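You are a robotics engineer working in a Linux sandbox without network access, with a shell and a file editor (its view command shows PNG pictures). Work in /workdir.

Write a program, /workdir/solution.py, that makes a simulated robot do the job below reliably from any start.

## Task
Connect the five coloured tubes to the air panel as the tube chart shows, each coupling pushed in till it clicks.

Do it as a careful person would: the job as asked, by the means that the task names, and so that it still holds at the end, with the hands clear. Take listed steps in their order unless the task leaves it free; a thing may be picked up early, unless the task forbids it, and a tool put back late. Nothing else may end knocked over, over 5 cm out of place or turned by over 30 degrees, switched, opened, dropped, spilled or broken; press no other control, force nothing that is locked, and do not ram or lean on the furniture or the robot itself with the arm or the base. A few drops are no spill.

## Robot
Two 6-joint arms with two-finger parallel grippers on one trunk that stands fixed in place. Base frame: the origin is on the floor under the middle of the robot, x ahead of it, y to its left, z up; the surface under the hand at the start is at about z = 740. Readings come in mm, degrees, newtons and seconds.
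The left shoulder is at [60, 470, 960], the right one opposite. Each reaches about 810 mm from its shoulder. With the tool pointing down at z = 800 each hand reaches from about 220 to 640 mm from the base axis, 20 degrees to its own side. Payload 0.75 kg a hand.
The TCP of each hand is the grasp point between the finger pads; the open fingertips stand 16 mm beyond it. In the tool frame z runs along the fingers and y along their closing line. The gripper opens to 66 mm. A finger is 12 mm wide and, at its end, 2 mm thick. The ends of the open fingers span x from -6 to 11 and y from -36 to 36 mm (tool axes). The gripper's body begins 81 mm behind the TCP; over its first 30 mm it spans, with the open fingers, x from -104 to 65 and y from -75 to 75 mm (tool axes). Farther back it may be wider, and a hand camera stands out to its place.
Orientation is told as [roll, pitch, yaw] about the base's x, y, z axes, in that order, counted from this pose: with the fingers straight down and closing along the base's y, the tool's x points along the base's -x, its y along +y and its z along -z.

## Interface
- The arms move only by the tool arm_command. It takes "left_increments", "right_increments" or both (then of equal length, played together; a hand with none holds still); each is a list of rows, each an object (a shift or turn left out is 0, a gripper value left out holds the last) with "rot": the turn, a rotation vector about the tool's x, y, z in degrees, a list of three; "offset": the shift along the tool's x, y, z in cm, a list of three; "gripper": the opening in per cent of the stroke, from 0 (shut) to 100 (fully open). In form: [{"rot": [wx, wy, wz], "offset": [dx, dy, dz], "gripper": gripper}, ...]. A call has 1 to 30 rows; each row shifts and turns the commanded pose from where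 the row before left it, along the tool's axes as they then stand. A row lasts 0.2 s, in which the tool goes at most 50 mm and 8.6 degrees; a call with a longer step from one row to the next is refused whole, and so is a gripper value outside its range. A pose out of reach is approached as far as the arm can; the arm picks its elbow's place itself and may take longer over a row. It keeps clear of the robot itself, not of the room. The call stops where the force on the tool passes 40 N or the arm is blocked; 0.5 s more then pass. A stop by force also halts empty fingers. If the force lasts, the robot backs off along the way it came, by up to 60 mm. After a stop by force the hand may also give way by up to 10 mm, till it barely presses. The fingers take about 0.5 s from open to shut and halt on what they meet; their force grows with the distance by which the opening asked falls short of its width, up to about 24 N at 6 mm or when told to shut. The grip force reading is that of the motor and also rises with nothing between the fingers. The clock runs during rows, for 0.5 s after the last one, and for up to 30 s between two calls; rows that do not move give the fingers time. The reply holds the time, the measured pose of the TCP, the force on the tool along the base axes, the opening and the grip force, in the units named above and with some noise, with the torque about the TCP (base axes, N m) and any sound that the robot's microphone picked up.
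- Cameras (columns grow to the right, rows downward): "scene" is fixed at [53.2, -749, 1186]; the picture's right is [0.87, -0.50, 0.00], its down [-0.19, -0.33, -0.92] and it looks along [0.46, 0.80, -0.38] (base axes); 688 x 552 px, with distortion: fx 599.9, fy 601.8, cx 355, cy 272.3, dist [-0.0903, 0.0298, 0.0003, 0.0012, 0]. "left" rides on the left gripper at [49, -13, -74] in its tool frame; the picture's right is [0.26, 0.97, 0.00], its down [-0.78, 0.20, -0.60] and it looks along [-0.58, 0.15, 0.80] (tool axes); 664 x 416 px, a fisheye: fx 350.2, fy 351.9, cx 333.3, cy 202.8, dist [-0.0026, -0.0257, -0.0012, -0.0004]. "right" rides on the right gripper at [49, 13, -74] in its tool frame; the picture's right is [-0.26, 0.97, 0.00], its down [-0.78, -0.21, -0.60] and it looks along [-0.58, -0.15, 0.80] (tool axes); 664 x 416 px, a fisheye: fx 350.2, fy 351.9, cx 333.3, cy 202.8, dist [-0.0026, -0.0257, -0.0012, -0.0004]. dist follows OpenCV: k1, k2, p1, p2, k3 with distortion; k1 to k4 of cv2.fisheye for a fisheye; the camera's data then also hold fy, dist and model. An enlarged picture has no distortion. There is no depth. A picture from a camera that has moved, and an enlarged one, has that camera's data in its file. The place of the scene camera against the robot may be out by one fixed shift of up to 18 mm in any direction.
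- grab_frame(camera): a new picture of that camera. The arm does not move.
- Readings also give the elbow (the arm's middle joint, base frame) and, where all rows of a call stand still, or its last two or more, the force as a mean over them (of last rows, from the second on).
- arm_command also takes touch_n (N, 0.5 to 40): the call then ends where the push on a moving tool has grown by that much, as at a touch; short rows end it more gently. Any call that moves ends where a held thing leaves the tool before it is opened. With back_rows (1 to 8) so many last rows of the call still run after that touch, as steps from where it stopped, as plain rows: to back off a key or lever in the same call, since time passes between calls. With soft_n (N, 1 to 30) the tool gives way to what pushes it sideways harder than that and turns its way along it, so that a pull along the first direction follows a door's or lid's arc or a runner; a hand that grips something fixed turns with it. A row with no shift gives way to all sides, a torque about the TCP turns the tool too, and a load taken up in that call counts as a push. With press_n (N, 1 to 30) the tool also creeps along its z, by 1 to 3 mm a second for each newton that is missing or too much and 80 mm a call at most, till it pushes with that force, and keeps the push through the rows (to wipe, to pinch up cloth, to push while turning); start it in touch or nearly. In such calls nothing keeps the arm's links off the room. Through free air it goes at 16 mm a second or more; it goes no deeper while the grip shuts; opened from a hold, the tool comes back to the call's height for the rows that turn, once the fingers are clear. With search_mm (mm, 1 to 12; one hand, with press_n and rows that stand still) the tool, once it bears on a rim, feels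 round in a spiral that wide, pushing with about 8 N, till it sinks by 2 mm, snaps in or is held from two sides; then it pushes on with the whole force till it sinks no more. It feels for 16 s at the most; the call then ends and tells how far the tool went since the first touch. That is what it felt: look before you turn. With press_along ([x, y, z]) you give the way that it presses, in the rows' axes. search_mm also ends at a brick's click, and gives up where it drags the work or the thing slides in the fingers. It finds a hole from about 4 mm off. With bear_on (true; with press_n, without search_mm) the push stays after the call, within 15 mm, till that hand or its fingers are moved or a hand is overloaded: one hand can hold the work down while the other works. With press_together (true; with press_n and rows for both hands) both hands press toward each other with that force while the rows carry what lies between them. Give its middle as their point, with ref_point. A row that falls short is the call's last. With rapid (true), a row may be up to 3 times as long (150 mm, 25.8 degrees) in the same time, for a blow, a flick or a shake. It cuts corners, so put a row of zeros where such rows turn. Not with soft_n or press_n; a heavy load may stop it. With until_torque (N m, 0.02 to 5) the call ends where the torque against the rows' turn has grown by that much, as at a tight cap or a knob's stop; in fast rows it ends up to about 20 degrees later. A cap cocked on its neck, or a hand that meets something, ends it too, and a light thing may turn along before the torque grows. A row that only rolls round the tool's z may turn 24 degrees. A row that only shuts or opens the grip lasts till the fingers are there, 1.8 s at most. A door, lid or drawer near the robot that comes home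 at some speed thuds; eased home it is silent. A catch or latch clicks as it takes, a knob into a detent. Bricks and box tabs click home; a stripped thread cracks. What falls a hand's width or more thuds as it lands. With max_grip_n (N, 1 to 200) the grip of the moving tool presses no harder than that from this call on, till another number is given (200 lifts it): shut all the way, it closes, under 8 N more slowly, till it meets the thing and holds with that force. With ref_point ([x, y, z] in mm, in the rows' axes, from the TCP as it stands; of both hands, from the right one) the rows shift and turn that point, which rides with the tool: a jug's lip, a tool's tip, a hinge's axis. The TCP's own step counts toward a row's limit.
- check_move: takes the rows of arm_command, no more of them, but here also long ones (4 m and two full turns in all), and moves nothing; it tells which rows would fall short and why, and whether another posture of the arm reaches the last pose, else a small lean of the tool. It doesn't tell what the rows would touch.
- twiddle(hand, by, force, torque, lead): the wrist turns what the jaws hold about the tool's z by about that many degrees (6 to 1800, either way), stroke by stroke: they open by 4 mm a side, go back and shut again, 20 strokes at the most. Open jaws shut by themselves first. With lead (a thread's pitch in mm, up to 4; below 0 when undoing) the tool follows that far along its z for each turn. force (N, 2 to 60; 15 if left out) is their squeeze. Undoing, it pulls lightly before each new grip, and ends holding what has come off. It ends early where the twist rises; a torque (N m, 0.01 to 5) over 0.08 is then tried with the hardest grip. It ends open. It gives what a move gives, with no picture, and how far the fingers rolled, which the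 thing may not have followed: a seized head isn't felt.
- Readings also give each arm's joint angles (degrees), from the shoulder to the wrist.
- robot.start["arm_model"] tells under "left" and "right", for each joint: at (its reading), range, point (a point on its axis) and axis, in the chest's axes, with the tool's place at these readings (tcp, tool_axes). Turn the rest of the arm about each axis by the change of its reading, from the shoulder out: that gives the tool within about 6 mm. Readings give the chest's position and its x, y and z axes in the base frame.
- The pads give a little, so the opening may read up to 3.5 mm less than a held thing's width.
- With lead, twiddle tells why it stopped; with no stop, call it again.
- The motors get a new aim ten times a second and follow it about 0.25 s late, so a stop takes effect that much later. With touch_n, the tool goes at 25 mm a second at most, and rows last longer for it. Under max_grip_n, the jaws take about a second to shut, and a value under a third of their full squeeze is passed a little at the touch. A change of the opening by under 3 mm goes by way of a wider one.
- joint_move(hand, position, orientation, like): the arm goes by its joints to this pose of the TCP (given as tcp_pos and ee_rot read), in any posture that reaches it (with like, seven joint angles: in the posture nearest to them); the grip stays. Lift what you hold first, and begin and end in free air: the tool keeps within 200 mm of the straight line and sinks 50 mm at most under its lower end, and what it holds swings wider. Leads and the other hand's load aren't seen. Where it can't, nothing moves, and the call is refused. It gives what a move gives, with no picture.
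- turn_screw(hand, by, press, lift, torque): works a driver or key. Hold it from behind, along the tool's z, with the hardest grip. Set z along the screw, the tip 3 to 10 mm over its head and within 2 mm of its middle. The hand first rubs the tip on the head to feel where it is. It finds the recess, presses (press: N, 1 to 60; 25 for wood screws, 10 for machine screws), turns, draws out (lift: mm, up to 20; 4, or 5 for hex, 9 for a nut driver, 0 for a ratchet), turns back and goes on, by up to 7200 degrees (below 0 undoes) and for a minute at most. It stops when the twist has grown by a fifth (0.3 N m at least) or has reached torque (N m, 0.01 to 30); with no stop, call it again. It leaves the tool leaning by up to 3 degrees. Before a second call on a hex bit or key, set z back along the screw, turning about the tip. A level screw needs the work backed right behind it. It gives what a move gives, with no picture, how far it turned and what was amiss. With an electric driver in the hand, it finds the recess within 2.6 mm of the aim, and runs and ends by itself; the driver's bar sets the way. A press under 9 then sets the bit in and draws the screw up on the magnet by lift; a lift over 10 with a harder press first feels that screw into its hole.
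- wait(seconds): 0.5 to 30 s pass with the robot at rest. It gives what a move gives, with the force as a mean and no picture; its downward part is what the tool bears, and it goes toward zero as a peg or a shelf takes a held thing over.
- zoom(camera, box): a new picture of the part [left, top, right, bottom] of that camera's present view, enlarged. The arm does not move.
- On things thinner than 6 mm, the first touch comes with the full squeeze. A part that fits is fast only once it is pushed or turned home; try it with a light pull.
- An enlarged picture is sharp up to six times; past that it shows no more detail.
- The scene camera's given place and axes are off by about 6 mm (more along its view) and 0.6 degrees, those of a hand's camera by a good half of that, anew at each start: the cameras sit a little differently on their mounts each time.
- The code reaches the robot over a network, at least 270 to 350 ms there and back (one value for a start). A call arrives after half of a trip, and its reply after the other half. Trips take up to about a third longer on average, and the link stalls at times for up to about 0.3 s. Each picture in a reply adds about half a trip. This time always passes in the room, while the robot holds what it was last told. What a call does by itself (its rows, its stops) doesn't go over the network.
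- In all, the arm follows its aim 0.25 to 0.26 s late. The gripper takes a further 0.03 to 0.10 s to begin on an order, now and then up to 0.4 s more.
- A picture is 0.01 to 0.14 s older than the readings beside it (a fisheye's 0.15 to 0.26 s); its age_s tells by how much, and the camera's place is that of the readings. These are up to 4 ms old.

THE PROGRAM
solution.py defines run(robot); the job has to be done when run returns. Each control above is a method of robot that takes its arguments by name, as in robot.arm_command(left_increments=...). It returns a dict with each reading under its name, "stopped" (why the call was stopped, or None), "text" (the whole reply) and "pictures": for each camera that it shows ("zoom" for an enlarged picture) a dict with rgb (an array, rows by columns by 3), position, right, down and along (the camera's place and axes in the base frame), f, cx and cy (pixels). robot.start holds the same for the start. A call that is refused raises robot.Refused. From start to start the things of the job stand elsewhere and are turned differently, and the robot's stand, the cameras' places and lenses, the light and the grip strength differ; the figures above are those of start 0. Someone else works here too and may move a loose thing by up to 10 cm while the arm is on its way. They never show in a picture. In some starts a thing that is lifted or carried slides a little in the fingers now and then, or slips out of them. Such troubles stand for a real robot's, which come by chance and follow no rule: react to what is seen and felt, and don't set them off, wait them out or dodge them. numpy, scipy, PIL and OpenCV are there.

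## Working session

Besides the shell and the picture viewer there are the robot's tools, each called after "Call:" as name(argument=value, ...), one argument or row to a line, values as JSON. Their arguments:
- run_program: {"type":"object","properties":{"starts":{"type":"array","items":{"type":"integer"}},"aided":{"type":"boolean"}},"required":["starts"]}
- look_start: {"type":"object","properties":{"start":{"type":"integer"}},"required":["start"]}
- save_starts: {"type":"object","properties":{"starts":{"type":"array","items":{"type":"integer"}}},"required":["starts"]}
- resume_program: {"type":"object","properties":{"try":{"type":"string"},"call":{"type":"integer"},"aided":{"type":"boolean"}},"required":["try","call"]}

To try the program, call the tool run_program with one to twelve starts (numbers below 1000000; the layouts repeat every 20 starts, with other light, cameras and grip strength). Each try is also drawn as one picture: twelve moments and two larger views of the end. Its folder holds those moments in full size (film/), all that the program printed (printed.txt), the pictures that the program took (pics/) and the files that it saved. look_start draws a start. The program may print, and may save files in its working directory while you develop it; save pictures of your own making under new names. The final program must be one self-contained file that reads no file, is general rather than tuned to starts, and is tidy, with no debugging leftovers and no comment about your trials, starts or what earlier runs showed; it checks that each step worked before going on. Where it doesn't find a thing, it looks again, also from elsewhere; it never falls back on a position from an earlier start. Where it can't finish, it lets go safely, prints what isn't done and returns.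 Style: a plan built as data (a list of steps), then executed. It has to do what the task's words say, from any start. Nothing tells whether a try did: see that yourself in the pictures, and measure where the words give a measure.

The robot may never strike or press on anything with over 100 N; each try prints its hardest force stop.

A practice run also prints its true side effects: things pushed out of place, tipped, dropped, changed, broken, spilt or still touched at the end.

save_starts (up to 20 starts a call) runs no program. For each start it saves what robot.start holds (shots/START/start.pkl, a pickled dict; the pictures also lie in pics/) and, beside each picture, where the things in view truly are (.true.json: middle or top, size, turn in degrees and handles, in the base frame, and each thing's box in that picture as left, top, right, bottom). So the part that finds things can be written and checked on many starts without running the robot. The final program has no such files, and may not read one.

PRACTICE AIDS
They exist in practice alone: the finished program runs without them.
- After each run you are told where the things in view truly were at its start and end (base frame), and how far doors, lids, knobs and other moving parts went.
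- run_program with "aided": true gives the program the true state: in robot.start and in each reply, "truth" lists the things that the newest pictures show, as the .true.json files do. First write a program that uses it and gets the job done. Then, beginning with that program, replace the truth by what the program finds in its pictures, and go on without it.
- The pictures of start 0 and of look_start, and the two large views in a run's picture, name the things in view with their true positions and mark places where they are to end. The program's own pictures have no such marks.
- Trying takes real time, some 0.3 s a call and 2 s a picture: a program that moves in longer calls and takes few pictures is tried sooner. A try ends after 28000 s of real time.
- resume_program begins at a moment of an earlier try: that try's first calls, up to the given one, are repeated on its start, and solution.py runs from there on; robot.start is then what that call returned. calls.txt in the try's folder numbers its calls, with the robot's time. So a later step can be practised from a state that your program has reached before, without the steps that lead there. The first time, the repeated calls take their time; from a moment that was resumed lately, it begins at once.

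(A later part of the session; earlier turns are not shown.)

```bash
cd /workdir; wc -l src/*.py; cat dev/build.sh; cat src/00_head.py src/40_arm.py
```

```text
  172 src/00_head.py
  133 src/10_picture.py
  143 src/20_panel.py
  239 src/30_coupling.py
  299 src/40_arm.py
  274 src/45_plan.py
  507 src/50_job.py
 1767 total
#!/bin/bash
cd /workdir
if [ "$1" = final ]; then cat src/[0-5]*.py | grep -v '# DEV$' > solution.py; else cat src/[0-4]*.py dev/rec.py src/5*.py > solution.py; fi
python3 -c "import ast;ast.parse(open('solution.py').read())" && wc -l solution.py
"""Connect the five coloured tubes to the air panel as its tube chart shows.

The panel is found in the pictures and then serves as a calibration target for both arms and
their cameras. Each coupling is found on the table, gripped by its body, measured in the
fingers, lined up with its port and pushed in till it clicks. Lengths are in mm.
"""
import heapq
import math
from collections import Counter, namedtuple
from functools import cache, cached_property
from itertools import count, permutations, product

import cv2
import numpy as np
from scipy.spatial.transform import Rotation

# The panel's modules with their ports, from left to right, and the tube chart.
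MODULES = [("DRYER", "IN", "OUT"), ("AIR", "OUT"), ("FILTER", "IN", "OUT"),
           ("MIXER", "IN", "OUT"), ("METER", "IN", "OUT"), ("COUNTER", "IN")]
CHART = {"blue": ("AIR OUT", "DRYER IN"),
         "yellow": ("DRYER OUT", "FILTER IN"),
         "green": ("FILTER OUT", "METER IN"),
         "red": ("METER OUT", "MIXER IN"),
         "black": ("MIXER OUT", "COUNTER IN")}
PORTS = [f"{name} {way}" for name, *ways in MODULES for way in ways]

# The panel's own frame: origin on the table under the middle of its front, x into it, y left.
TABLE_Z = 740.0
PORT_PITCH, PORT_HEIGHT, RING_OUTER, RING_INNER = 55.0, 40.0, 10.4, 5.45
PANEL_HEIGHT, PANEL_DEPTH, PANEL_HALF = 68.2, 100.0, 296.0
BORDERS = PORT_PITCH * (len(PORTS) / 2 - np.cumsum([0] + [len(m) - 1 for m in MODULES]))
FRAME_GAP, FRAME_HEIGHTS, FRAME_ON_TOP, NAME_STRIP = 2.3, (19.4, 63.6), 4.0, (25.0, 47.2)

# A coupling along its axis, from its middle toward its nose: (from, radius, to, radius, coloured).
TIP, SHOULDER, BODY_RADIUS = 24.5, 11.5, 7.9
PROFILE = [(-60.0, 3.0, -24.5, 3.0, True), (-24.5, 4.1, -16.5, 4.75, False),
           (-16.5, 5.85, -13.3, BODY_RADIUS, True), (-13.3, BODY_RADIUS, 11.0, BODY_RADIUS, True),
           (11.0, BODY_RADIUS, SHOULDER, 7.4, True), (SHOULDER, 4.0, TIP, 4.0, False)]
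SEATED, STANDOFF = 12.5, 55.0
# A tube's length between its couplings, and the width of the U that it springs into when loose
# and when plugged in at one end.
TUBE_LENGTH, U_WIDTH, LANDING = 300.0, 80.0, 112.0
# The hue and chroma of the coloured tubes.
TINTS = {"red": (2.0, 0.58), "yellow": (49.0, 0.62), "green": (132.0, 0.42), "blue": (219.0, 0.6)}

# A finger in the tool's axes, from its tip back: (z, front x, back x, inner y, outer y beside the opening).
FINGER = np.array([(16, -0.5, 9.5, 0, 1.5), (-32, -21, 22, 4.5, 21), (-46, -27, 28, 5.5, 21), (-60, -27, 28, 6, 21)])
PAD = np.array([4.3, 0.0, 8.0])
STROKE, NARROW = 66.0, 26.0
SIDES = {"left": 1, "right": -1}
# Heights of the hand: to carry a tethered end, to pass over the panel, and with a whole tube
# hanging from it, where its free end stands on the table and where it clears everything.
TETHERED_Z, CLEAR_Z, STANDING_Z, HANGING_Z = 815.0, 880.0, 975.0, 1070.0
X, Y, Z = np.eye(3)
DOWN = np.diag([-1.0, 1.0, -1.0])


class Setback(Exception):
    """A step did not work out; it may be tried anew."""


# ---------------------------------------------------------------- geometry

def unit(v):
    return v / (np.linalg.norm(v, axis=-1, keepdims=True) + 1e-12)


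def turn(vector):
    return cv2.Rodrigues(np.asarray(vector, float))[0]


def turn_of(matrix):
    return Rotation.from_matrix(matrix).as_rotvec()


def level(angle):
    return np.array([math.cos(angle), math.sin(angle), 0.0])


def heading(axis):
    return math.atan2(axis[1], axis[0])


class Pose(namedtuple("Pose", "p R")):
    """A place and three axes (the columns of R)."""

    def __matmul__(self, other):
        return Pose(self.at(other.p), self.R @ other.R)

    def at(self, local):
        return self.p + np.asarray(local, float) @ self.R.T

    def local(self, points):
        return (np.asarray(points, float) - self.p) @ self.R

    def inverse(self):
        return Pose(-self.p @ self.R, self.R.T)

    def shifted(self, by):
        return Pose(self.p + by, self.R)

    def at_height(self, z):
        return Pose(np.r_[self.p[:2], z], self.R)

    def moved(self, twist, pivot):
        R = turn(twist[3:])
        return Pose(pivot + R @ (self.p - pivot) + twist[:3], R @ self.R)

    def angle_to(self, other):
        return float(np.linalg.norm(turn_of(other.R @ self.R.T)))

    def toward(self, other, share):
        return Pose(self.p + share * (other.p - self.p), turn(share * turn_of(other.R @ self.R.T)) @ self.R)


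def along(place, axis):
    """The pose whose x runs along the axis and whose y is level."""
    left = unit(np.cross(Z, axis))
    return Pose(np.asarray(place, float), np.array([axis, left, np.cross(axis, left)]).T)


def tool_axes(lean, roll=0.0):
    """The hand over a level x axis: leaning back, then rolled about that axis (degrees)."""
    return turn(X * math.radians(roll)) @ turn(-Y * math.radians(lean)) @ DOWN


def ports_of(colour):
    return sorted(PORTS.index(name) for name in CHART[colour])


def colour_of(port):
    return next(colour for colour in CHART if port in ports_of(colour))


def port_place(port):
    return np.array([0.0, ((len(PORTS) - 1) / 2 - port) * PORT_PITCH, PORT_HEIGHT])


def cheapest(choices):
    """The (cost, thing) with the least cost; (inf, None) if there is none."""
    return min(choices, key=lambda choice: choice[0], default=(np.inf, None))


def lattice(*ranges):
    """All combinations of the values, one to a row."""
    return np.stack(np.meshgrid(*ranges, indexing="ij"), -1).reshape(-1, len(ranges)).astype(float)


def finger_at(z):
    return [np.interp(-z, -FINGER[:, 0], column) for column in FINGER.T[1:]]


def intrusion(points, opening):
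    """How deep points (tool axes) lie within the hand's outline; below 0 they are clear of it."""
    x, y, z = points.T
    front, back, _, outer = finger_at(z)
    front, back = np.where(z < -82, -112, front), np.where(z < -60, 62, back)
    half = np.where(z < -60, 75, opening / 2 + outer)
    return np.min([x - front, back - x, half - np.abs(y), FINGER[0, 0] - z], axis=0)


def fit(misses, x, sigma, weight=1.0, softs=(8, 4, 2, 2)):
    """Robust least squares with a prior of that spread about zero; gives x, its information, the misses."""
    prior = np.diag(1 / np.asarray(sigma, float) ** 2)
    for soft in softs:
        r = misses(x)
        J = np.array([(misses(x + d) - r) / d.max() for d in np.diag(sigma) / 100]).T
        w = weight / (1 + (r / soft) ** 2)
        information = J.T @ (J * w[:, None]) + prior
        x = x - np.linalg.solve(information, J.T @ (w * r) + prior @ x)
    return x, information, misses(x)


# ---------------------------------------------------------------- the arms

class Chain:
    """An arm's kinematics, from the model that the robot gives."""

    def __init__(self, start, hand):
        model = start["arm_model"][hand]
        chest = Pose(np.array(start["chest position"], float), np.array(start["chest axes"], float).T)
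        self.joints = [i for i, axis in enumerate(model["axis"]) if np.linalg.norm(axis) > 0.5]
        self.zero = np.radians(model["at"])[self.joints]
        self.limits = np.radians(model["range"])[self.joints].T
        self.points = chest.at(model["point"])[self.joints]
        self.axes = unit(np.array(model["axis"], float)[self.joints] @ chest.R.T)
        self.tool = chest @ Pose(np.array(model["tcp"], float), Rotation.from_matrix(np.array(model["tool_axes"]).T).as_matrix())
        self.shoulder, elbow, wrist = self.points[[1, 2, 4]]
        self.upper, self.fore, self.hand = np.linalg.norm([elbow - self.shoulder, wrist - elbow, self.tool.p - wrist], axis=1)

    def forward(self, q):
        """The tool's pose and Jacobian."""
        R, t, points, axes = np.eye(3), np.zeros(3), [], []
        for point, axis, angle in zip(self.points, self.axes, q - self.zero):
            points.append(R @ point + t)
            axes.append(R @ axis)
            R = R @ turn(axis * angle)
            t = points[-1] - R @ point
        tool = Pose(t, R) @ self.tool
        return tool, np.vstack([np.cross(axes, tool.p - np.array(points)).T, np.transpose(axes)])

    def inverse(self, pose, q):
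        """The joint angles, near q, that come closest to the pose."""
        lever = np.repeat([1.0, 200.0], 3)
        for _ in range(40):
            tool, J = self.forward(q)
            miss = np.r_[pose.p - tool.p, turn_of(pose.R @ tool.R.T)] * lever
            if np.abs(miss).max() < 0.02:
                break
            J = J * lever[:, None]
            step = np.linalg.solve(J.T @ J + 25 * np.eye(6), J.T @ miss)
            q = np.clip(q + step * min(1, 0.3 / np.abs(step).max()), *self.limits)
        return q

    def within_reach(self, pose):
        """The pose, drawn toward the shoulder on its level if it lies too far out."""
        out = pose.p - self.hand * pose.R[:, 2] - self.shoulder
        longest = math.sqrt(max(0, (self.upper + self.fore - 10) ** 2 - out[2] ** 2))
        return pose.shifted(out * [1, 1, 0] * min(0, longest / math.hypot(*out[:2]) - 1))

    def strain(self, pose):
        """0 for an easy pose, growing as the elbow or the wrist gets straight; infinite out of reach."""
        wrist = pose.p - self.hand * pose.R[:, 2]
        span = np.linalg.norm(wrist - self.shoulder)
        spare = self.upper + self.fore - span
        if spare < 12 or span < 230:
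            return np.inf
        out = (wrist - self.shoulder) / span
        angle = math.acos((self.upper ** 2 + span ** 2 - self.fore ** 2) / (2 * self.upper * span))
        elbow = self.shoulder + self.upper * (out * math.cos(angle) + unit(Z - out * out[2]) * math.sin(angle))
        forearm = unit(wrist - elbow)
        bend = math.degrees(math.acos(min(1, forearm @ pose.R[:, 2])))
        if bend > 118 or np.cross(forearm, pose.R[:, 2]) @ np.cross(Z, out) < 0.17:
            return np.inf
        return float(2 * ramp(spare, 45, 12) ** 2 + 2 * ramp(bend, 30, 10) ** 2)


class Arm:
    """Moves one hand to true poses: it allows for the joints' offsets and for their friction."""

    # Spread of the unknowns: joint offsets, sag of shoulder and elbow, shift and turn of the camera.
    SPREAD = np.r_[np.radians([1, 1, 1, 3, 3, 3, 0.3, 0.3]), 3, 3, 3, np.radians([0.4, 0.4, 0.4])]
    STIFFNESS = np.array([65, 260, 280, 70, 145, 20]) * 1e3

    def __init__(self, robot, hand):
        self.robot, self.hand, self.side = robot, hand, SIDES[hand]
        self.chain = Chain(robot.start, hand)
        self.mount = self.chain.tool.inverse() @ Picture(robot.start["pictures"][hand]).pose
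        self.errors = np.zeros(len(self.SPREAD))
        self.band = np.radians([0.25, 0.8, 0.5, 0.5, 0.4, 0.35])
        self.play = np.zeros(6)
        self.parked = False
        self.take(robot.start)
        self.aim = self.chain.forward(self.q)[0]

    def take(self, reply):
        angles = Rotation.from_euler("xyz", reply[self.hand + "_ee_rot"], degrees=True)
        pose = Pose(np.array(reply[self.hand + "_tcp_pos"], float), angles.as_matrix() @ DOWN)
        self.q = self.chain.inverse(pose, np.radians(reply[self.hand + "_joint angles"])[self.chain.joints])
        self.width = reply[self.hand + "_grip_width"]
        self.force = np.array(reply[self.hand + "_contact_force"], float)
        self.squeeze = reply[self.hand + "_grasp_force"]  # DEV

    def offsets(self, q, errors):
        levers = self.chain.forward(q)[1][2, 1:3] / 300
        return errors[:6] + np.r_[0, errors[6:8] * levers, 0, 0, 0]

    def tool_at(self, q, errors):
        return self.chain.forward(q + self.offsets(q, errors))[0]

    def lens(self, errors):
        """The camera's pose in the tool's frame."""
        return self.mount.moved(errors[8:], self.mount.p)

    @property
    def pose(self):
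        return self.tool_at(self.q, self.errors)

    def command(self, aims, opening=None):
        """One call that leads the commanded pose through these aims. Gives the reply."""
        rows, last = [], self.aim
        for aim in aims:
            parts = math.ceil(max(np.linalg.norm(aim.p - last.p) / 49, last.angle_to(aim) / 0.148, 0.1))
            for part in range(parts):
                goal = last.toward(aim, 1 / (parts - part))
                change, last = last.inverse() @ goal, goal
                rows.append({"offset": (change.p / 10).tolist(), "rot": np.degrees(turn_of(change.R)).tolist()})
        if opening is not None:
            rows[0]["gripper"] = 100 * opening / STROKE
        try:
            reply = self.robot.arm_command(**{self.hand + "_increments": rows[:30]})
        except self.robot.Refused as refusal:
            raise Setback(f"the {self.hand} arm would not move: {refusal}") from refusal
        self.take(reply)
        self.aim, self.parked = last, False
        if reply["stopped"]:
            self.play, self.aim = np.zeros(6), self.chain.forward(self.q)[0]
        return reply

    def go(self, *targets, step=30.0, opening=None):
        """Move through the targets on straight lines."""
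        for target in map(self.chain.within_reach, targets):
            start = self.pose
            parts = math.ceil(max(np.linalg.norm(target.p - start.p) / step, start.angle_to(target) / 0.085, 0.1))
            poses = [start.toward(target, (k + 1) / parts) for k in range(parts)]
            for first in range(0, parts, 26):
                self.follow(poses[first:first + 26], opening)

    def follow(self, poses, opening):
        """One call through these poses. A joint is led by its friction band, the way that it moves."""
        first, q, stuck, play, aims = self.q, self.q, self.q, self.play, []
        for pose in poses:
            offsets = self.offsets(q, self.errors)
            q = self.chain.inverse(pose, q + offsets) - offsets
            moves = np.abs(q - stuck) > np.radians(0.06)
            play, stuck = np.where(moves, np.sign(q - stuck), play), np.where(moves, q, stuck)
            aims.append(self.chain.forward(q + play * self.band)[0])
        self.aim = self.chain.forward(first + self.play * self.band)[0]
        if stopped := self.command(aims, opening)["stopped"]:
            raise Setback(f"the {self.hand} arm {stopped}")
        turned = (self.play * play < -0.9) & (np.abs(q - first) > np.radians(2)) & (np.abs(q - self.q) < np.radians(1))
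        self.band = np.clip(self.band + 0.2 * turned * play * (q - self.q), np.radians(0.1), np.radians(1.3))
        self.play, self.aim = play, self.chain.forward(self.q + play * self.band)[0]

    def nudge(self, twist):
        """Shift and turn the commanded pose, whether or not the hand can follow. Gives what was heard."""
        aim = self.aim.moved(twist, self.aim.p)
        return str(self.command([self.aim.toward(aim, 0.5), aim]).get("heard") or "")

    def relax(self):
        """Take the push of the nudges off."""
        here = self.chain.forward(self.q)[0]
        self.command([self.aim.toward(here, share) for share in (0.25, 0.5, 0.75, 1)])
        self.play = np.zeros(6)

    def give(self, direction):
        """The nudge that makes the soft joints push with one newton in that direction."""
        J = self.chain.forward(self.q)[1]
        return J @ (J[:3].T @ direction / self.STIFFNESS)

    def grip(self, opening):
        self.command([self.aim], opening)

    def over(self, target, height, opening=None):
        """Move to the target, crossing at that height or above."""
        stages = [pose.at_height(height) for pose in (self.pose, target) if pose.p[2] < height - 5]
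        self.go(*stages, target, opening=opening)

    def back_off(self, distance, opening=None):
        """Draw the hand back along its fingers."""
        self.go(self.pose.shifted(-distance * self.pose.R[:, 2]), step=12, opening=opening)

    def park(self):
        if not self.parked:
            self.over(Pose(np.array([330.0, self.side * 440, 1020]), DOWN), CLEAR_Z, STROKE)
            self.parked = True

    def look(self, at=None, span=0.0):
        """A picture from this hand with its camera's true pose; enlarged to span mm round a point, if given."""
        if at is None:
            data = self.robot.grab_frame(camera=self.hand)["pictures"][self.hand]
        else:
            whole = Picture(self.robot.start["pictures"][self.hand])
            whole.pose = self.pose @ self.lens(self.errors)
            half = min(span / 2 * whole.scale(at), whole.size[1] / 2 - 1)
            middle = np.clip(whole.project(at), half, whole.size - 1 - half)
            box = [round(v) for v in (*(middle - half), *(middle + half))]
            data = self.robot.zoom(camera=self.hand, box=box)["pictures"]["zoom"]
        picture = Picture(data)
        picture.q = self.chain.inverse(picture.pose @ self.mount.inverse(), self.q)
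        picture.tool = self.tool_at(picture.q, self.errors)
        picture.pose = picture.tool @ self.lens(self.errors)
        picture.hide_fingers(picture.tool, self.width)
        return picture


class Calibration:
    """The panel's pose and the arms' errors, fitted together to all camera fixes on the panel."""

    SPREAD = np.array([15, 15, 1.5, math.radians(2)])
    SCATTER = np.diag(np.repeat([0.3, math.radians(0.1)], 3) ** 2)

    def __init__(self, arms, panel):
        self.arms, self.first, self.panel, self.fixes = arms, panel, panel, []
        self.x = np.zeros(len(self.SPREAD) + len(arms) * len(Arm.SPREAD))

    def split(self, x):
        panel = self.first.moved(np.r_[x[:3], 0, 0, x[3]], self.first.p)
        return panel, dict(zip(self.arms, np.split(x[4:], len(self.arms))))

    def add(self, arm, q, fix):
        """Fit anew with this fix; one that disagrees with the others is left out. Gives whether it was kept."""
        whiten = np.linalg.cholesky(np.linalg.inv(np.linalg.inv(fix.information) + self.SCATTER)).T
        self.fixes.append((arm, q, self.panel.inverse() @ fix.pose, fix.pose.local(fix.pivot), whiten))
        spread = np.r_[self.SPREAD, np.tile(Arm.SPREAD, len(self.arms))]
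        x, _, misses = fit(self.misses, self.x, spread, softs=(30, 6, 3))
        dbg("   cal", np.sqrt((misses.reshape(-1, 6) ** 2).mean(1)))  # DEV
        if np.sqrt(np.mean(misses[-6:] ** 2)) > 4:
            self.fixes.pop()
            return False
        self.x, (self.panel, errors) = x, self.split(x)
        for each in self.arms:
            each.errors = errors[each]
        return True

    def misses(self, x):
        panel, errors = self.split(x)
        rows = []
        for arm, q, seen, pivot, whiten in self.fixes:
            model, seen = arm.tool_at(q, errors[arm]) @ arm.lens(errors[arm]), panel @ seen
            rows.append(whiten @ np.r_[model.at(pivot) - seen.at(pivot), turn_of(model.R @ seen.R.T)])
        return np.concatenate(rows)


class Plugging:
    """A hand that holds a coupling in line with its port. held: its pose in the fingers; seat: its pose once home."""

    def __init__(self, arm, held, seat):
        self.arm, self.held, self.seat, self.inward = arm, held, seat, seat.R[:, 0]

    def tool_at(self, depth):
        return self.seat.shifted((depth - SEATED) * self.inward) @ self.held.inverse()

    @property
    def depth(self):
        """How far the nose is in the port, if the coupling has not slid in the fingers."""
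        return SEATED + ((self.arm.pose @ self.held).p - self.seat.p) @ self.inward

    @property
    def resistance(self):
        return -self.arm.force @ self.inward

    def approach(self):
        """Bring the nose up to the port. Gives what the joints' friction reads as on the way."""
        self.arm.go(self.tool_at(-13), self.tool_at(-6), step=4)
        friction = self.resistance
        self.arm.go(self.tool_at(-2), step=4)
        return friction

    def push(self, friction):
        """Push along the port's axis, in steps that keep the soft arm on it. True if it clicked and holds."""
        arm = self.arm
        give, clicked, load = arm.give(self.inward), False, 0.0
        for _ in range(30):
            goal = self.tool_at(self.depth)
            amiss = np.r_[goal.p - arm.pose.p, 0.5 * turn_of(goal.R @ arm.pose.R.T)]
            resists = self.depth > 2 or load > 2
            heard = arm.nudge(0.8 * amiss + np.r_[1.2 * self.inward, 0, 0, 0] + 1.2 * resists * give)
            clicked, load = "snap" in heard or "click" in heard, self.resistance - friction
            PUSH.append(f"{self.depth:.1f}/{load:.0f}({(arm.pose.p - self.tool_at(self.depth).p)[1]:.1f},{(arm.pose.p - self.tool_at(self.depth).p)[2]:.1f})")  # DEV
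            if clicked or load > 22 or self.depth > SEATED + 5 or (load > 7.5 and self.depth < 3.5):
                break
        dbg("  push", clicked, " ".join(PUSH)); PUSH.clear()  # DEV
        deep = self.depth > SEATED - 4
        arm.relax()
        if deep and self.withstands([7] if clicked else [3.5] * 4):
            return True
        arm.go(self.tool_at(-8), step=3)
        return False

    def withstands(self, pulls):
        """Whether the coupling stays in while the pull grows by these steps (N)."""
        start, give = self.depth, self.arm.give(self.inward)
        for pull in pulls:
            self.arm.nudge(-pull * give)
            if self.depth < start - 2.5:
                break
        holds = self.depth >= start - 2.5
        dbg("  pull", self.depth - start, self.resistance)  # DEV
        self.arm.relax()
        return holds
```

```bash
cd /workdir; cat src/50_job.py
```

```text
# ---------------------------------------------------------------- the job

class Job:
    """The steps of the job, with what is known so far about the panel and the tubes."""

    # Views of the panel's end on the arm's own side: how far along it, how high above the ports, distance, lean.
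    END_VIEWS = [(170, 105, 170, 35), (120, 110, 190, 35), (230, 100, 190, 30), (260, 60, 200, 30), (60, 90, 210, 35), (180, 130, 150, 35)]
    # Views for calibration: y toward the arm's own side, distance, lean, roll, yaw.
    PANEL_VIEWS = [(90, 200, 10, 0, 0), (200, 110, 5, -15, 10), (150, 125, 30, 5, 30),
                   (60, 100, 28, 22, -5), (10, 170, 20, 5, 30), (170, 150, 15, 15, -30)]
    # Views of the table (panel frame): x, y, height, lean.
    TABLE_VIEWS = [(-215, y, 290, -14) if k % 2 else (-190, y, 290, 0) for k, y in enumerate(range(-420, 421, 140))]
    MORE_VIEWS = ([(-120, y, 180, 8) for y in np.arange(-520, 521, 130)]
                  + [(-260, y, 260, -5) for y in np.arange(-480, 481, 240)])
    PATIENCE = 14

    def __init__(self, robot):
        self.robot = robot
        self.arms = [Arm(robot, hand) for hand in SIDES]
        self.calibration = self.bench = self.planner = self.holding = None
        self.ends = {colour: [] for colour in CHART}
        self.last_seen = {colour: 0.0 for colour in CHART}
        self.troubles, self.efforts, self.crossed = [], Counter(), set()
        self.inspected = False

    def use(self, arm):
        """Get the other arm out of this one's way."""
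        for other in self.arms:
            if other is not arm:
                other.park()
        return arm

    def nearer_arm(self, y):
        working = [arm for arm in self.arms if not arm.parked and y * arm.side > -30]
        return self.use(working[0] if working else max(self.arms, key=lambda arm: y * arm.side))

    def open_ports(self, colour):
        return [port for port in ports_of(colour) if not self.bench or port not in self.bench.seated]

    def trouble(self, kind, place):
        """How often that kind of thing has gone wrong at that place."""
        return sum(kind == other and np.linalg.norm((place - where)[:2]) < 15 for other, where in self.troubles)

    # ------------------------------------------------ finding the panel

    def overviews(self):
        yield Picture(self.robot.start["pictures"]["scene"])
        for arm in self.arms:
            arm.park()
        yield Picture(self.robot.grab_frame(camera="scene")["pictures"]["scene"])
        for x, arm in product((330.0, 250.0, 410.0), self.arms):
            self.use(arm).over(Pose(np.array([x, arm.side * 60, 1050]), tool_axes(5)), CLEAR_Z, STROKE)
            yield arm.look()

    def view_panel(self, arm, panel, across, above, distance, lean, roll=0, yaw=0):
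        """A picture of the panel's front, aimed between the open fingers at a point above the ports."""
        for _ in range(30):
            R = panel.R @ turn(Z * math.radians(-arm.side * yaw)) @ tool_axes(lean, -arm.side * roll)
            tool = Pose(panel.at([0, across, PORT_HEIGHT + above]) + distance * R @ unit(arm.mount.p), R)
            if arm.chain.strain(tool) < np.inf:
                break
            if np.linalg.norm(tool.p - arm.chain.hand * R[:, 2] - arm.chain.shoulder) > 500:
                across += 10 * arm.side
            else:
                lean = max(0, lean - 3)
        self.use(arm).go(tool, opening=STROKE)
        return arm.look()

    def first_fix(self, arm, panel):
        """An arm's first picture with a fix on the panel. The end of the row, seen twice, tells which port is which."""
        def fix_from(shift):
            picture.pose = start.shifted(shift)
            return fix_on_panel(picture, panel, picture.tool.p + shift, 12, 3, 22)

        shifts, evidence = lattice((0, -25, 25), (0, -PORT_PITCH / 2, PORT_PITCH / 2), [0]) @ panel.R.T, 0
        for across, *view in self.END_VIEWS:
            picture = self.view_panel(arm, panel.shifted(-shifts[0] * [1, 0, 0]), arm.side * across, *view)
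            note("cal", picture, panel=tuple(panel), width=arm.width)  # DEV
            start = picture.pose
            fix = max(filter(None, map(fix_from, shifts)), key=lambda fix: fix.rings, default=None)
            dbg("first", arm.hand, fix and (fix.pivot - picture.tool.p, fix[3:]))  # DEV
            if fix and fix.rings > 50 and (len(shifts) > 1 or np.linalg.norm(fix.pivot - picture.tool.p - shifts[0]) < 20):
                picture.pose, shifts = fix.pose, [fix.pivot - picture.tool.p]
                evidence = evidence + miscounts(picture, panel)
                second, best = np.sort(evidence)[-2:]
                fix = best - second > 1.5 and fix_from(shifts[0] + MISCOUNTS[evidence.argmax()] * PORT_PITCH * panel.R[:, 1])
                dbg("INDEX", MISCOUNTS[evidence.argmax()], best - second, fix and (fix.pivot - picture.tool.p, fix[3:]))  # DEV
                if fix:
                    return picture, fix
        return None, None

    def find_panel(self):
        for overview in self.overviews():
            score, panel = spot_panel(overview)
            dbg("panel", score, panel.p)  # DEV
            if score > 8:
                picture, fix = self.first_fix(self.nearer_arm(panel.p[1]), panel)
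                if fix:
                    amiss = (picture.tool.p - fix.pivot) * [1, 1, 0]
                    self.calibration = Calibration(self.arms, panel.shifted(amiss - np.clip(amiss / 2, -8, 8)))
                    return
        raise Setback("the panel was not found")

    def calibrate(self, hand):
        """Learn how far that arm and its camera are from their readings."""
        arm, calibration, good = self.arms[list(SIDES).index(hand)], self.calibration, 0
        picture, fix = self.first_fix(arm, calibration.panel)
        views = self.PANEL_VIEWS + [(y + 40, 140, *angles) for y, _, *angles in self.PANEL_VIEWS]
        for y, *view in views if fix else ():
            if fix and fix.marks > 100:
                good += calibration.add(arm, picture.q, fix)
                dbg(hand, fix.pivot - picture.tool.p, fix[3:], good)  # DEV
            if good > len(self.PANEL_VIEWS):
                break
            picture = self.view_panel(arm, calibration.panel, np.clip(arm.side * y - calibration.panel.p[1], -190, 190), 0, *view)
            fix = fix_on_panel(picture, calibration.panel, picture.tool.p, *((5, 2, 12) if good else (12, 3, 26)))
        dbg("CAL", hand, good, np.degrees(arm.errors[:8]), arm.errors[8:11], calibration.panel.p, math.degrees(heading(calibration.panel.R[:, 0])))  # DEV
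        if good < 3:
            raise Setback(f"the {hand} camera could not make out the panel")

    # ------------------------------------------------ finding the tubes

    def notice(self, picture, colours):
        """Bring what is known of these tubes' loose ends up to date with the picture."""
        around = lattice((-25, 0, 25), (-25, 0, 25), [0])

        def in_view(end):
            points = end.place + around
            return in_plain_view(picture, points).all() and np.isfinite(sample(picture.colours["dark"], picture.project(points))).all()

        def is_seated(end, colour):
            sight = unit(end.place - picture.pose.p)
            places = [self.bench.at_port(port).at(-X * back) for port in self.bench.seated & set(ports_of(colour)) for back in (0, 15, 30)]
            return any(np.linalg.norm(np.cross(place - end.place, sight)) < 9 for place in places)

        for colour in colours:
            found = [end for end in spot_couplings(picture, colour, self.bench.panel) if end.score > 0.5 and not is_seated(end, colour)]
            self.ends[colour] = distinct(found + [end for end in self.ends[colour] if end.score > 0.8 or not in_view(end)])
            dbg_ends(self, colour, found)  # DEV
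        note("notice", picture, colours=list(colours), ends={c: [tuple(e) for e in self.ends[c]] for c in colours}, panel=tuple(self.bench.panel))  # DEV

    def view_table(self, view, colours):
        *place, lean = view
        target = self.bench.panel @ Pose(np.array(place, float), tool_axes(lean))
        arm = self.nearer_arm(target.p[1])
        arm.over(target, CLEAR_Z, STROKE)
        picture = arm.look()
        self.notice(picture, colours)
        self.crossed |= crossings(picture, self.bench.panel)
        if arm.side * place[1] > 380 and place[2] > 250:
            self.bench.room[arm.side] = bare_stretch(picture, self.bench.panel, arm.side) or self.bench.room[arm.side]
            dbg("  room", self.bench.room)  # DEV

    def survey(self):
        """A first look over the whole table."""
        self.bench = Bench(self.arms, self.calibration.panel)
        self.planner = Planner(self.bench)
        for view in self.TABLE_VIEWS:
            self.view_table(view, CHART)
        for colour, ends in self.ends.items():
            self.last_seen[colour] = float(np.mean([self.bench.panel.local(end.place)[1] for end in ends[:2]] or 0))

    def find(self, colour, colours):
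        """How the tube lies: it is looked for where it was last seen, then farther afield. None if it is not found."""
        wanted, y = len(self.open_ports(colour)), self.last_seen[colour]
        views = [(-185, y, 260, 0)] + sorted(self.TABLE_VIEWS + self.MORE_VIEWS, key=lambda view: abs(view[1] - y))
        for number, view in enumerate(views + [None]):
            ends = [end for end in self.ends[colour] if self.trouble("sight", end.place) + self.trouble("tug", end.place) < 3]
            ends = [end for end in ends if np.linalg.norm(end.place - ends[0].place) < 270][:wanted]
            if (len(ends) == wanted and ends[-1].score > (0.72 if number < 3 else 0.5)) or (ends and number >= 6) or not view:
                break
            self.view_table(view, colours)
        if not ends:
            print(f"{colour} tube: no loose end was found")
            self.efforts[colour] += self.PATIENCE // 3
            return None
        left = np.cross(Z, sum(end.axis for end in ends))
        ends.sort(key=lambda end: -(end.place - 60 * end.axis) @ left)
        doubts = [self.trouble("grasp", end.place) + self.trouble("sight", end.place) + max(0, 0.85 - end.score) for end in ends]
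        lies_on = [lower for upper, lower in self.crossed if upper == colour]
        lie = Lie([self.bench.panel.inverse() @ along(end.place, end.axis) for end in ends], doubts, lies_on)
        self.last_seen[colour] = float(np.mean([end.p[1] for end in lie.ends]))
        return lie

    # ------------------------------------------------ working through the tubes

    def next_steps(self, colours):
        """A plan from how the tubes lie now; one that is plugged in at one end comes first."""
        for colour in colours:
            lie = len(self.open_ports(colour)) == 1 and self.find(colour, [colour])
            if lie:
                return self.planner.finish(colour, lie)
        side = next((arm.side for arm in self.arms if not arm.parked), 1)
        loose = sorted((colour for colour in colours if len(self.open_ports(colour)) == 2), key=lambda colour: -side * self.last_seen[colour])
        lies = {colour: self.find(colour, loose) for colour in loose}
        steps = self.planner.plan({colour: lie for colour, lie in lies.items() if lie})
        dbg("PLAN", [f"{a[:3]}/{b[:3]}" for a, b in self.crossed if a in loose and b in loose], " ".join(f"{s.colour[:3]}{s.arm.hand[0].upper()}" + (f"{s.port}" if s.port is not None else f"@{s.spot:.0f}") + {0: "", 1: "<", -1: ">"}[s.mate] for s in steps))  # DEV
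        if not steps:
            self.efforts.update({colour: 4 for colour in lies if lies[colour]})
        return steps

    def connect_tubes(self):
        """Carry out the first step of a fresh plan, again and again, as each may disturb other tubes."""
        while colours := [colour for colour in CHART if self.open_ports(colour) and self.efforts[colour] < self.PATIENCE]:
            steps = []
            try:
                steps = self.next_steps(colours)
                for step in steps[:1]:
                    self.efforts[step.colour] += 1
                    self.perform(step)
            except (Setback, ValueError) as setback:
                print(f"{steps[0].colour} tube: {setback}" if steps else setback)
                dbg("SETBACK", setback, "" if isinstance(setback, Setback) else traceback.format_exc())  # DEV
                if not steps:
                    self.efforts.update(colours)
                self.let_go()
            self.ends = {colour: [] for colour in CHART}

    def perform(self, step):
        dbg("MOVE", step.colour, step.arm.hand, self.bench.panel.local(step.end.p), round(math.degrees(heading(step.end.R[:, 0]))), "port", step.port, "spot", step.spot, "mate", step.mate)  # DEV
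        if step.port is None and abs(step.spot) > 380:
            self.view_table((-190, step.spot, 290, 0), [])
            if not self.planner.has_room(step.spot, int(step.mate > 0)):
                raise Setback("there is no room to lay it aside")
        self.use(step.arm)
        self.inspected = False
        if self.trouble("grasp", step.end.p) + self.trouble("sight", step.end.p) // 2 > self.trouble("tug", step.end.p):
            self.tug(step)
        elif step.port is None:
            self.lay_aside(step)
        else:
            self.plug(step)

    # ------------------------------------------------ picking up and laying down

    def grasps(self, step, frame, offsets=(0,)):
        """The grasps of the coupling at the frame that suit the step: (cost, pose)."""
        bench, arm, grasps = self.bench, step.arm, []
        leans = {lean: ((lean - 20) / 20) ** 2 for lean in bench.LOOSE_LEANS} if step.port is None else bench.plugging(arm, step.port, bench.seated)
        for (lean, onward), offset in product(leans.items(), offsets):
            cost, tool = bench.grasp(arm, frame, lean, bench.seated, bench.GRIP_AT + offset)
            grasps.append((cost + onward + abs(offset) / 5, tool))
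        if cheapest(grasps)[0] == np.inf and step.port is None:
            grasps = bench.loose_grasps(arm, frame, bench.seated)
        if cheapest(grasps)[0] == np.inf:
            self.troubles.append(("grasp", step.end.p))
            raise Setback("the hand has no room at the coupling")
        return [grasp for grasp in grasps if grasp[0] < np.inf]

    def examine(self, step):
        """Look at the coupling from two sides. Gives its pose and the pictures."""
        colour, arm, frame = step.colour, step.arm, step.end
        tool = cheapest(self.grasps(step, frame))[1]
        aside = 60 * np.sign(tool.local(arm.chain.shoulder)[1])
        arm.over(Pose(tool.at([8, aside, -120]), tool.R), CLEAR_Z - 20, STROKE)
        first = arm.look(frame.p, 190)
        self.ends[colour] = []
        self.notice(first, [colour])
        end = cheapest((np.linalg.norm(end.place - frame.p) - 40 * end.score, end) for end in self.ends[colour]
                       if np.linalg.norm(end.place - frame.p) < 42 and end.axis @ frame.R[:, 0] > 0.7)[1]
        if end:
            tool = cheapest(self.grasps(step, along(end.place, end.axis)))[1]
            rise = max(0.0, frame.p[2] - end.place[2], 0.7 * np.linalg.norm(frame.p - end.place) - 5)
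            arm.go(Pose(tool.at([22, 0, -68 - rise]), tool.R))
            second = arm.look(end.place, 120)
            frame, share = triangulate(first, second, colour, end)
            score = min(match(picture, colour, frame) for picture in (first, second))
            note("examine", second, colour=colour, frame=tuple(frame), end=tuple(end), panel=tuple(self.bench.panel))  # DEV
            dbg("  examined", self.bench.panel.local(frame.p), "err", *dbg_err(self, colour, frame), "share", share, "score", score)  # DEV
            if share > 0.4 and score > 0.45:
                return along(frame.p, frame.R[:, 0]), (first, second)
        self.troubles.append(("sight", step.end.p))
        raise Setback("the coupling is not where it seemed to be")

    def close_on(self, arm, tool, narrowest, widest):
        """Go down to the pose and shut the fingers; they must then hold something of that width."""
        down = tool.R[:, 2]
        arm.go(tool.shifted(-48 * down), opening=NARROW)
        arm.go(tool.shifted(-19 * down), step=10)
        arm.go(tool, step=6)
        short = (tool.p - arm.pose.p) @ down
        dbg("  down", tool.local(arm.pose.p), arm.force)  # DEV
        push = -arm.force @ down
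        if short > 1.5 or push > 9:
            arm.nudge(np.r_[-max(short - 1, 0.4 * (push - 7)) * down, 0, 0, 0])
            dbg("  eased", tool.local(arm.pose.p), arm.force)  # DEV
        arm.grip(0)
        dbg("  width", arm.width, "squeeze", arm.squeeze)  # DEV
        if not narrowest < arm.width < widest:
            raise Setback("the fingers did not close on the right thing")

    def pick(self, step):
        """Grip the step's coupling by its body. Gives its pose in the fingers."""
        frame, pictures = self.examine(step)
        own = [(frame.at(X * s), 10 if abs(s + 1) < 14 else 6) for s in np.arange(-46, 12, 2.0)]
        views = [(picture, clutter(picture, step.colour, own)) for picture in pictures]
        grasps = [(cost, crowding(views, tool, NARROW), tool) for cost, tool in self.grasps(step, frame, (0, -4, 3))]
        _, crowd, tool = min(grasps, key=lambda grasp: grasp[0] + grasp[1] / 100)
        dbg("  crowd", crowd, "of", round(min(g[1] for g in grasps)), round(max(g[1] for g in grasps)), "cost", _)  # DEV
        failed = self.trouble("grasp", step.end.p)
        self.troubles.append(("grasp", step.end.p))
        if crowd > 400 * (1 + failed):
            raise Setback("another tube is in the fingers' way")
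        self.close_on(step.arm, tool, 12.5, 17.5)
        self.troubles.pop()
        self.crossed = {pair for pair in self.crossed if step.colour not in pair}
        self.holding, pose = step, step.arm.pose
        return in_fingers(pose.local(frame.p), frame.R[:, 0] @ pose.R)

    def carry(self, step, target):
        """Bring the hand to the target. A tube with both ends loose is lifted clear of all the others."""
        arm, panel = step.arm, self.bench.panel
        arm.back_off(45)
        if step.mate:
            x, y, _ = panel.local(arm.pose.p)
            top = Pose(panel.at([np.clip(x, -110, -60), y, 0]), arm.pose.R)
            arm.go(top.at_height(HANGING_Z), target.at_height(HANGING_Z), target.at_height(STANDING_Z))
            arm.go(target, step=15)
        else:
            arm.over(target, TETHERED_Z if np.linalg.norm(target.p - arm.pose.p) < 130 else CLEAR_Z)
        if arm.width < 12:
            raise Setback("the coupling slipped out of the fingers")
        self.last_seen[step.colour] = float(panel.local(target.p)[1] + step.mate * (U_WIDTH / 2 if step.port is None else LANDING))

    def release(self, arm):
        self.holding = None
        arm.grip(NARROW + 2)
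        arm.back_off(55)

    def let_go(self):
        """Lay down whatever is held, and lift the hands off the table."""
        for _, arm in product(range(2), self.arms):
            try:
                if self.holding and self.holding.arm is arm:
                    x, y, z = self.bench.panel.local(arm.pose.p)
                    self.last_seen[self.holding.colour] = float(y + self.holding.mate * U_WIDTH / 2)
                    for height in (z, 24) if arm.width > 2 else ():
                        arm.go(Pose(self.bench.panel.at([min(x, -80), y, height]), arm.pose.R), step=12)
                if arm.width < NARROW + 5 or arm.pose.p[2] < TETHERED_Z - 15:
                    self.release(arm)
                    arm.grip(STROKE)
            except Setback:
                self.holding = None

    def lay_aside(self, step):
        arm, held = step.arm, self.pick(step)
        spot = self.bench.panel @ along([Planner.SPOT_X, step.spot - step.mate * U_WIDTH / 2, BODY_RADIUS + 2], X)
        target = self.bench.hold(arm, spot, held, self.bench.seated)[1] @ held.inverse()
        if target.R[0, 0] > 0:
            target = (spot @ Pose(np.zeros(3), turn(Z * math.pi))) @ held.inverse()
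        self.carry(step, target.shifted(12 * Z))
        arm.go(target, step=6)
        self.release(arm)

    def tug(self, step):
        """Draw a hemmed-in coupling out by its tube. The fingers stay outside the arches."""
        colour, arm, end = step[:3]
        self.troubles.append(("tug", end.p))
        arm.over(Pose(end.at(-90 * X) - 20 * X, DOWN).at_height(900), CLEAR_Z, STROKE)
        picture = arm.look()
        path = trace_tube(picture, colour, end)
        views = [(picture, clutter(picture, colour, [(point, 6.5) for point in path]))]
        on_tube = np.nan_to_num(sample(picture.colours[colour], picture.project(path)))
        choices = []
        for k in range(6, len(path) - 2, 2):
            pulling, way = self.planner.pull(colour, arm, end.p, path[k], 5 * k)
            if on_tube[k - 1:k + 2].min() > 0.5 and pulling < np.inf:
                cost, tool = cheapest(self.bench.loose_grasps(arm, along(path[k], unit(path[k - 2] - path[k + 2])), self.bench.seated))
                choices.append((cost + pulling + crowding(views, tool, NARROW) / 150 + abs(k - 10) / 8, (tool, way)))
        cost, choice = cheapest(choices)
        note("tug", picture, colour=colour, path=path, tool=choice and tuple(choice[0]), way=choice and choice[1])  # DEV
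        dbg("TUG", cost, choice and (self.bench.panel.local(choice[0].p), choice[1]))  # DEV
        if cost == np.inf:
            raise Setback("the tube offers no hold")
        tool, way = choice
        arm.over(tool.shifted(-60 * tool.R[:, 2]), TETHERED_Z)
        self.close_on(arm, tool.shifted(-Z), 1.5, 9)
        arm.go(*(tool.shifted(by) for by in (12 * Z, 12 * Z + way, 6 * Z + way)), step=12)
        self.release(arm)

    # ------------------------------------------------ plugging in

    def plug(self, step):
        """Take the coupling to its port and push it in till it clicks."""
        held = self.pick(step)
        seat = self.bench.hold(step.arm, self.bench.at_port(step.port), held, self.bench.seated)[1]
        self.carry(step, seat.shifted(-STANDOFF * self.bench.inward) @ held.inverse())
        self.insert(step, held, seat)

    def insert(self, step, held, seat):
        arm = step.arm
        for side, up in ((0, 0), (0, 0), (0, 1.3), (0, -1.3), (1.3, 0), (-1.3, 0)):
            held, seat = self.line_up(step, held, seat)
            plugging = Plugging(arm, held, seat.shifted(self.bench.panel.R @ [0, side, up]))
            if plugging.push(plugging.approach()):
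                return self.plugged(step)
        raise Setback(f"the coupling would not go into {PORTS[step.port]}")

    def plugged(self, step):
        self.bench.seated |= {step.port}
        self.release(step.arm)
        print(f"{step.colour} tube: clicked into {PORTS[step.port]}")

    def line_up(self, step, held, seat):
        """Hold the coupling before its port and measure both in one picture. Gives held and the seat anew."""
        arm, bench, mouth = step.arm, self.bench, self.bench.panel.at(port_place(step.port))
        for _ in range(3):
            arm.go(seat.shifted(-(SEATED + 22) * bench.inward) @ held.inverse(), step=10)
            picture = arm.look((arm.pose @ held).at(X * 8), 90)
            before, (held, share) = held, find_held(picture, step.colour, held)
            note("held", picture, colour=step.colour, held=tuple(before), new=tuple(held), panel=tuple(bench.panel), port=step.port)  # DEV
            dbg("  held", held.p, "moved", held.p - before.p, math.degrees(before.angle_to(held)), "err", *dbg_err(self, step.colour, picture.tool @ held), "share", share)  # DEV
            if share < 0.4:
                raise Setback("the coupling is not seen in the fingers")
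            fix = fix_on_panel(picture, bench.panel, mouth, 1.5, 0.3)
            shift = mouth - fix.pivot if fix and fix.rings >= 12 else np.zeros(3)
            cost, seat = bench.hold(arm, bench.at_port(step.port), held, bench.seated)
            dbg("  port", shift, fix and fix[3:], "cost", cost)  # DEV
            if cost == np.inf:
                raise Setback("the coupling has slid too far in the fingers")
            seat = seat.shifted(shift)
            if arm.pose.angle_to(seat @ held.inverse()) < 0.1 and np.linalg.norm(held.p - before.p) < 5:
                break
        return held, seat

    # ------------------------------------------------ the end

    def gaps(self, ports, lean):
        """How far the couplings stand out of these neighbouring ports; None for one that is not seen."""
        panel = self.bench.panel
        mouth = panel.at(np.mean([port_place(port) for port in ports], axis=0))
        arm, R = self.nearer_arm(mouth[1]), panel.R @ tool_axes(lean)
        arm.over(Pose(mouth - 12 * self.bench.inward + 75 * R @ unit(arm.mount.p), R), TETHERED_Z + 20, STROKE)
        picture, gaps = arm.look(mouth, 150), {}
        fix = fix_on_panel(picture, panel, mouth, 2, 0.5)
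        picture.pose = fix.pose if fix else picture.pose
        for port in ports:
            colour, home = colour_of(port), self.bench.at_port(port)
            guess = max((home.shifted(-out * self.bench.inward) for out in range(13)), key=lambda pose: match(picture, colour, pose))
            pose, share = refine_coupling([picture], colour, guess, guess, (3, 0.7, 0.2, 0.03, 0.05))
            gaps[port] = -home.local(pose.p)[0] if share > 0.3 and match(picture, colour, pose) > 0.4 else None
            dbg("GAP", port, colour, -home.local(pose.p)[0], "share", share, "match", match(picture, colour, pose), "fix", fix and (mouth - fix.pivot, fix[3:]), "err", *dbg_err(self, colour, pose))  # DEV
        note("gaps", picture, ports=ports, gaps=gaps, panel=tuple(panel))  # DEV
        return gaps

    def inspect(self):
        """Look at every coupling in its port. One that has crept out is pushed home; an empty port is open again."""
        if self.inspected:
            return
        self.inspected, side = True, next((arm.side for arm in self.arms if not arm.parked), 1)
        for first in range(0, len(PORTS), 2)[::side]:
            for port, gap in self.gaps([first, first + 1], 0).items():
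                for lean in (10, -8):
                    if port in self.bench.seated and (gap is None or gap > 1.5):
                        gap = self.gaps([port], lean)[port]
                if port in self.bench.seated and (gap is None or gap > 1.5):
                    self.bench.seated -= {port}
                    self.last_seen[colour_of(port)] = port_place(port)[1]
                    print(f"{colour_of(port)} tube: has come loose from {PORTS[port]}")
                    if gap is not None:
                        self.reseat(port, gap)

    def reseat(self, port, gap):
        bench = self.bench
        _, (arm, lean) = cheapest((cost, (arm, lean)) for arm in self.arms for lean, cost in bench.plugging(arm, port, bench.seated).items())
        held = bench.nominal(lean)
        seat = bench.hold(arm, bench.at_port(port), held, bench.seated)[1]
        step, plugging = Step(colour_of(port), arm, seat, port, None, 0), Plugging(arm, held, seat)
        self.inspected = False
        try:
            tool = plugging.tool_at(SEATED - gap)
            self.use(arm).over(tool.shifted(-60 * tool.R[:, 2]), TETHERED_Z + 20)
            self.close_on(arm, tool, 12.5, 17.5)
            self.holding = step
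            if plugging.push(plugging.resistance):
                self.plugged(step)
            else:
                self.insert(step, held, seat)
        except Setback as setback:
            print(f"{step.colour} tube: {setback}")
            self.let_go()

    def withdraw(self):
        self.let_go()
        for arm in self.arms:
            arm.park()
        for arm in self.arms:
            arm.go(Pose(np.array([320.0, arm.side * 220, HANGING_Z]), DOWN))


def run(robot):
    robot = Recorder(robot)  # DEV
    job = Job(robot)
    plan = [(job.find_panel,), (job.calibrate, "left"), (job.calibrate, "right"), (job.survey,),
            *[(job.connect_tubes,), (job.inspect,)] * 4, (job.withdraw,)]
    try:
        for step, *arguments in plan:
            step(*arguments)
    except Exception as trouble:
        print(f"Giving up: {trouble}")
        dbg("GIVING UP", traceback.format_exc())  # DEV
        job.let_go()
    finally:  # DEV
        finish(job)  # DEV
    missing = [f"{colour} tube to {PORTS[port]}" for colour in CHART for port in job.open_ports(colour)]
    print("Not done: " + ", ".join(missing) if missing else "All five tubes are connected.")
```

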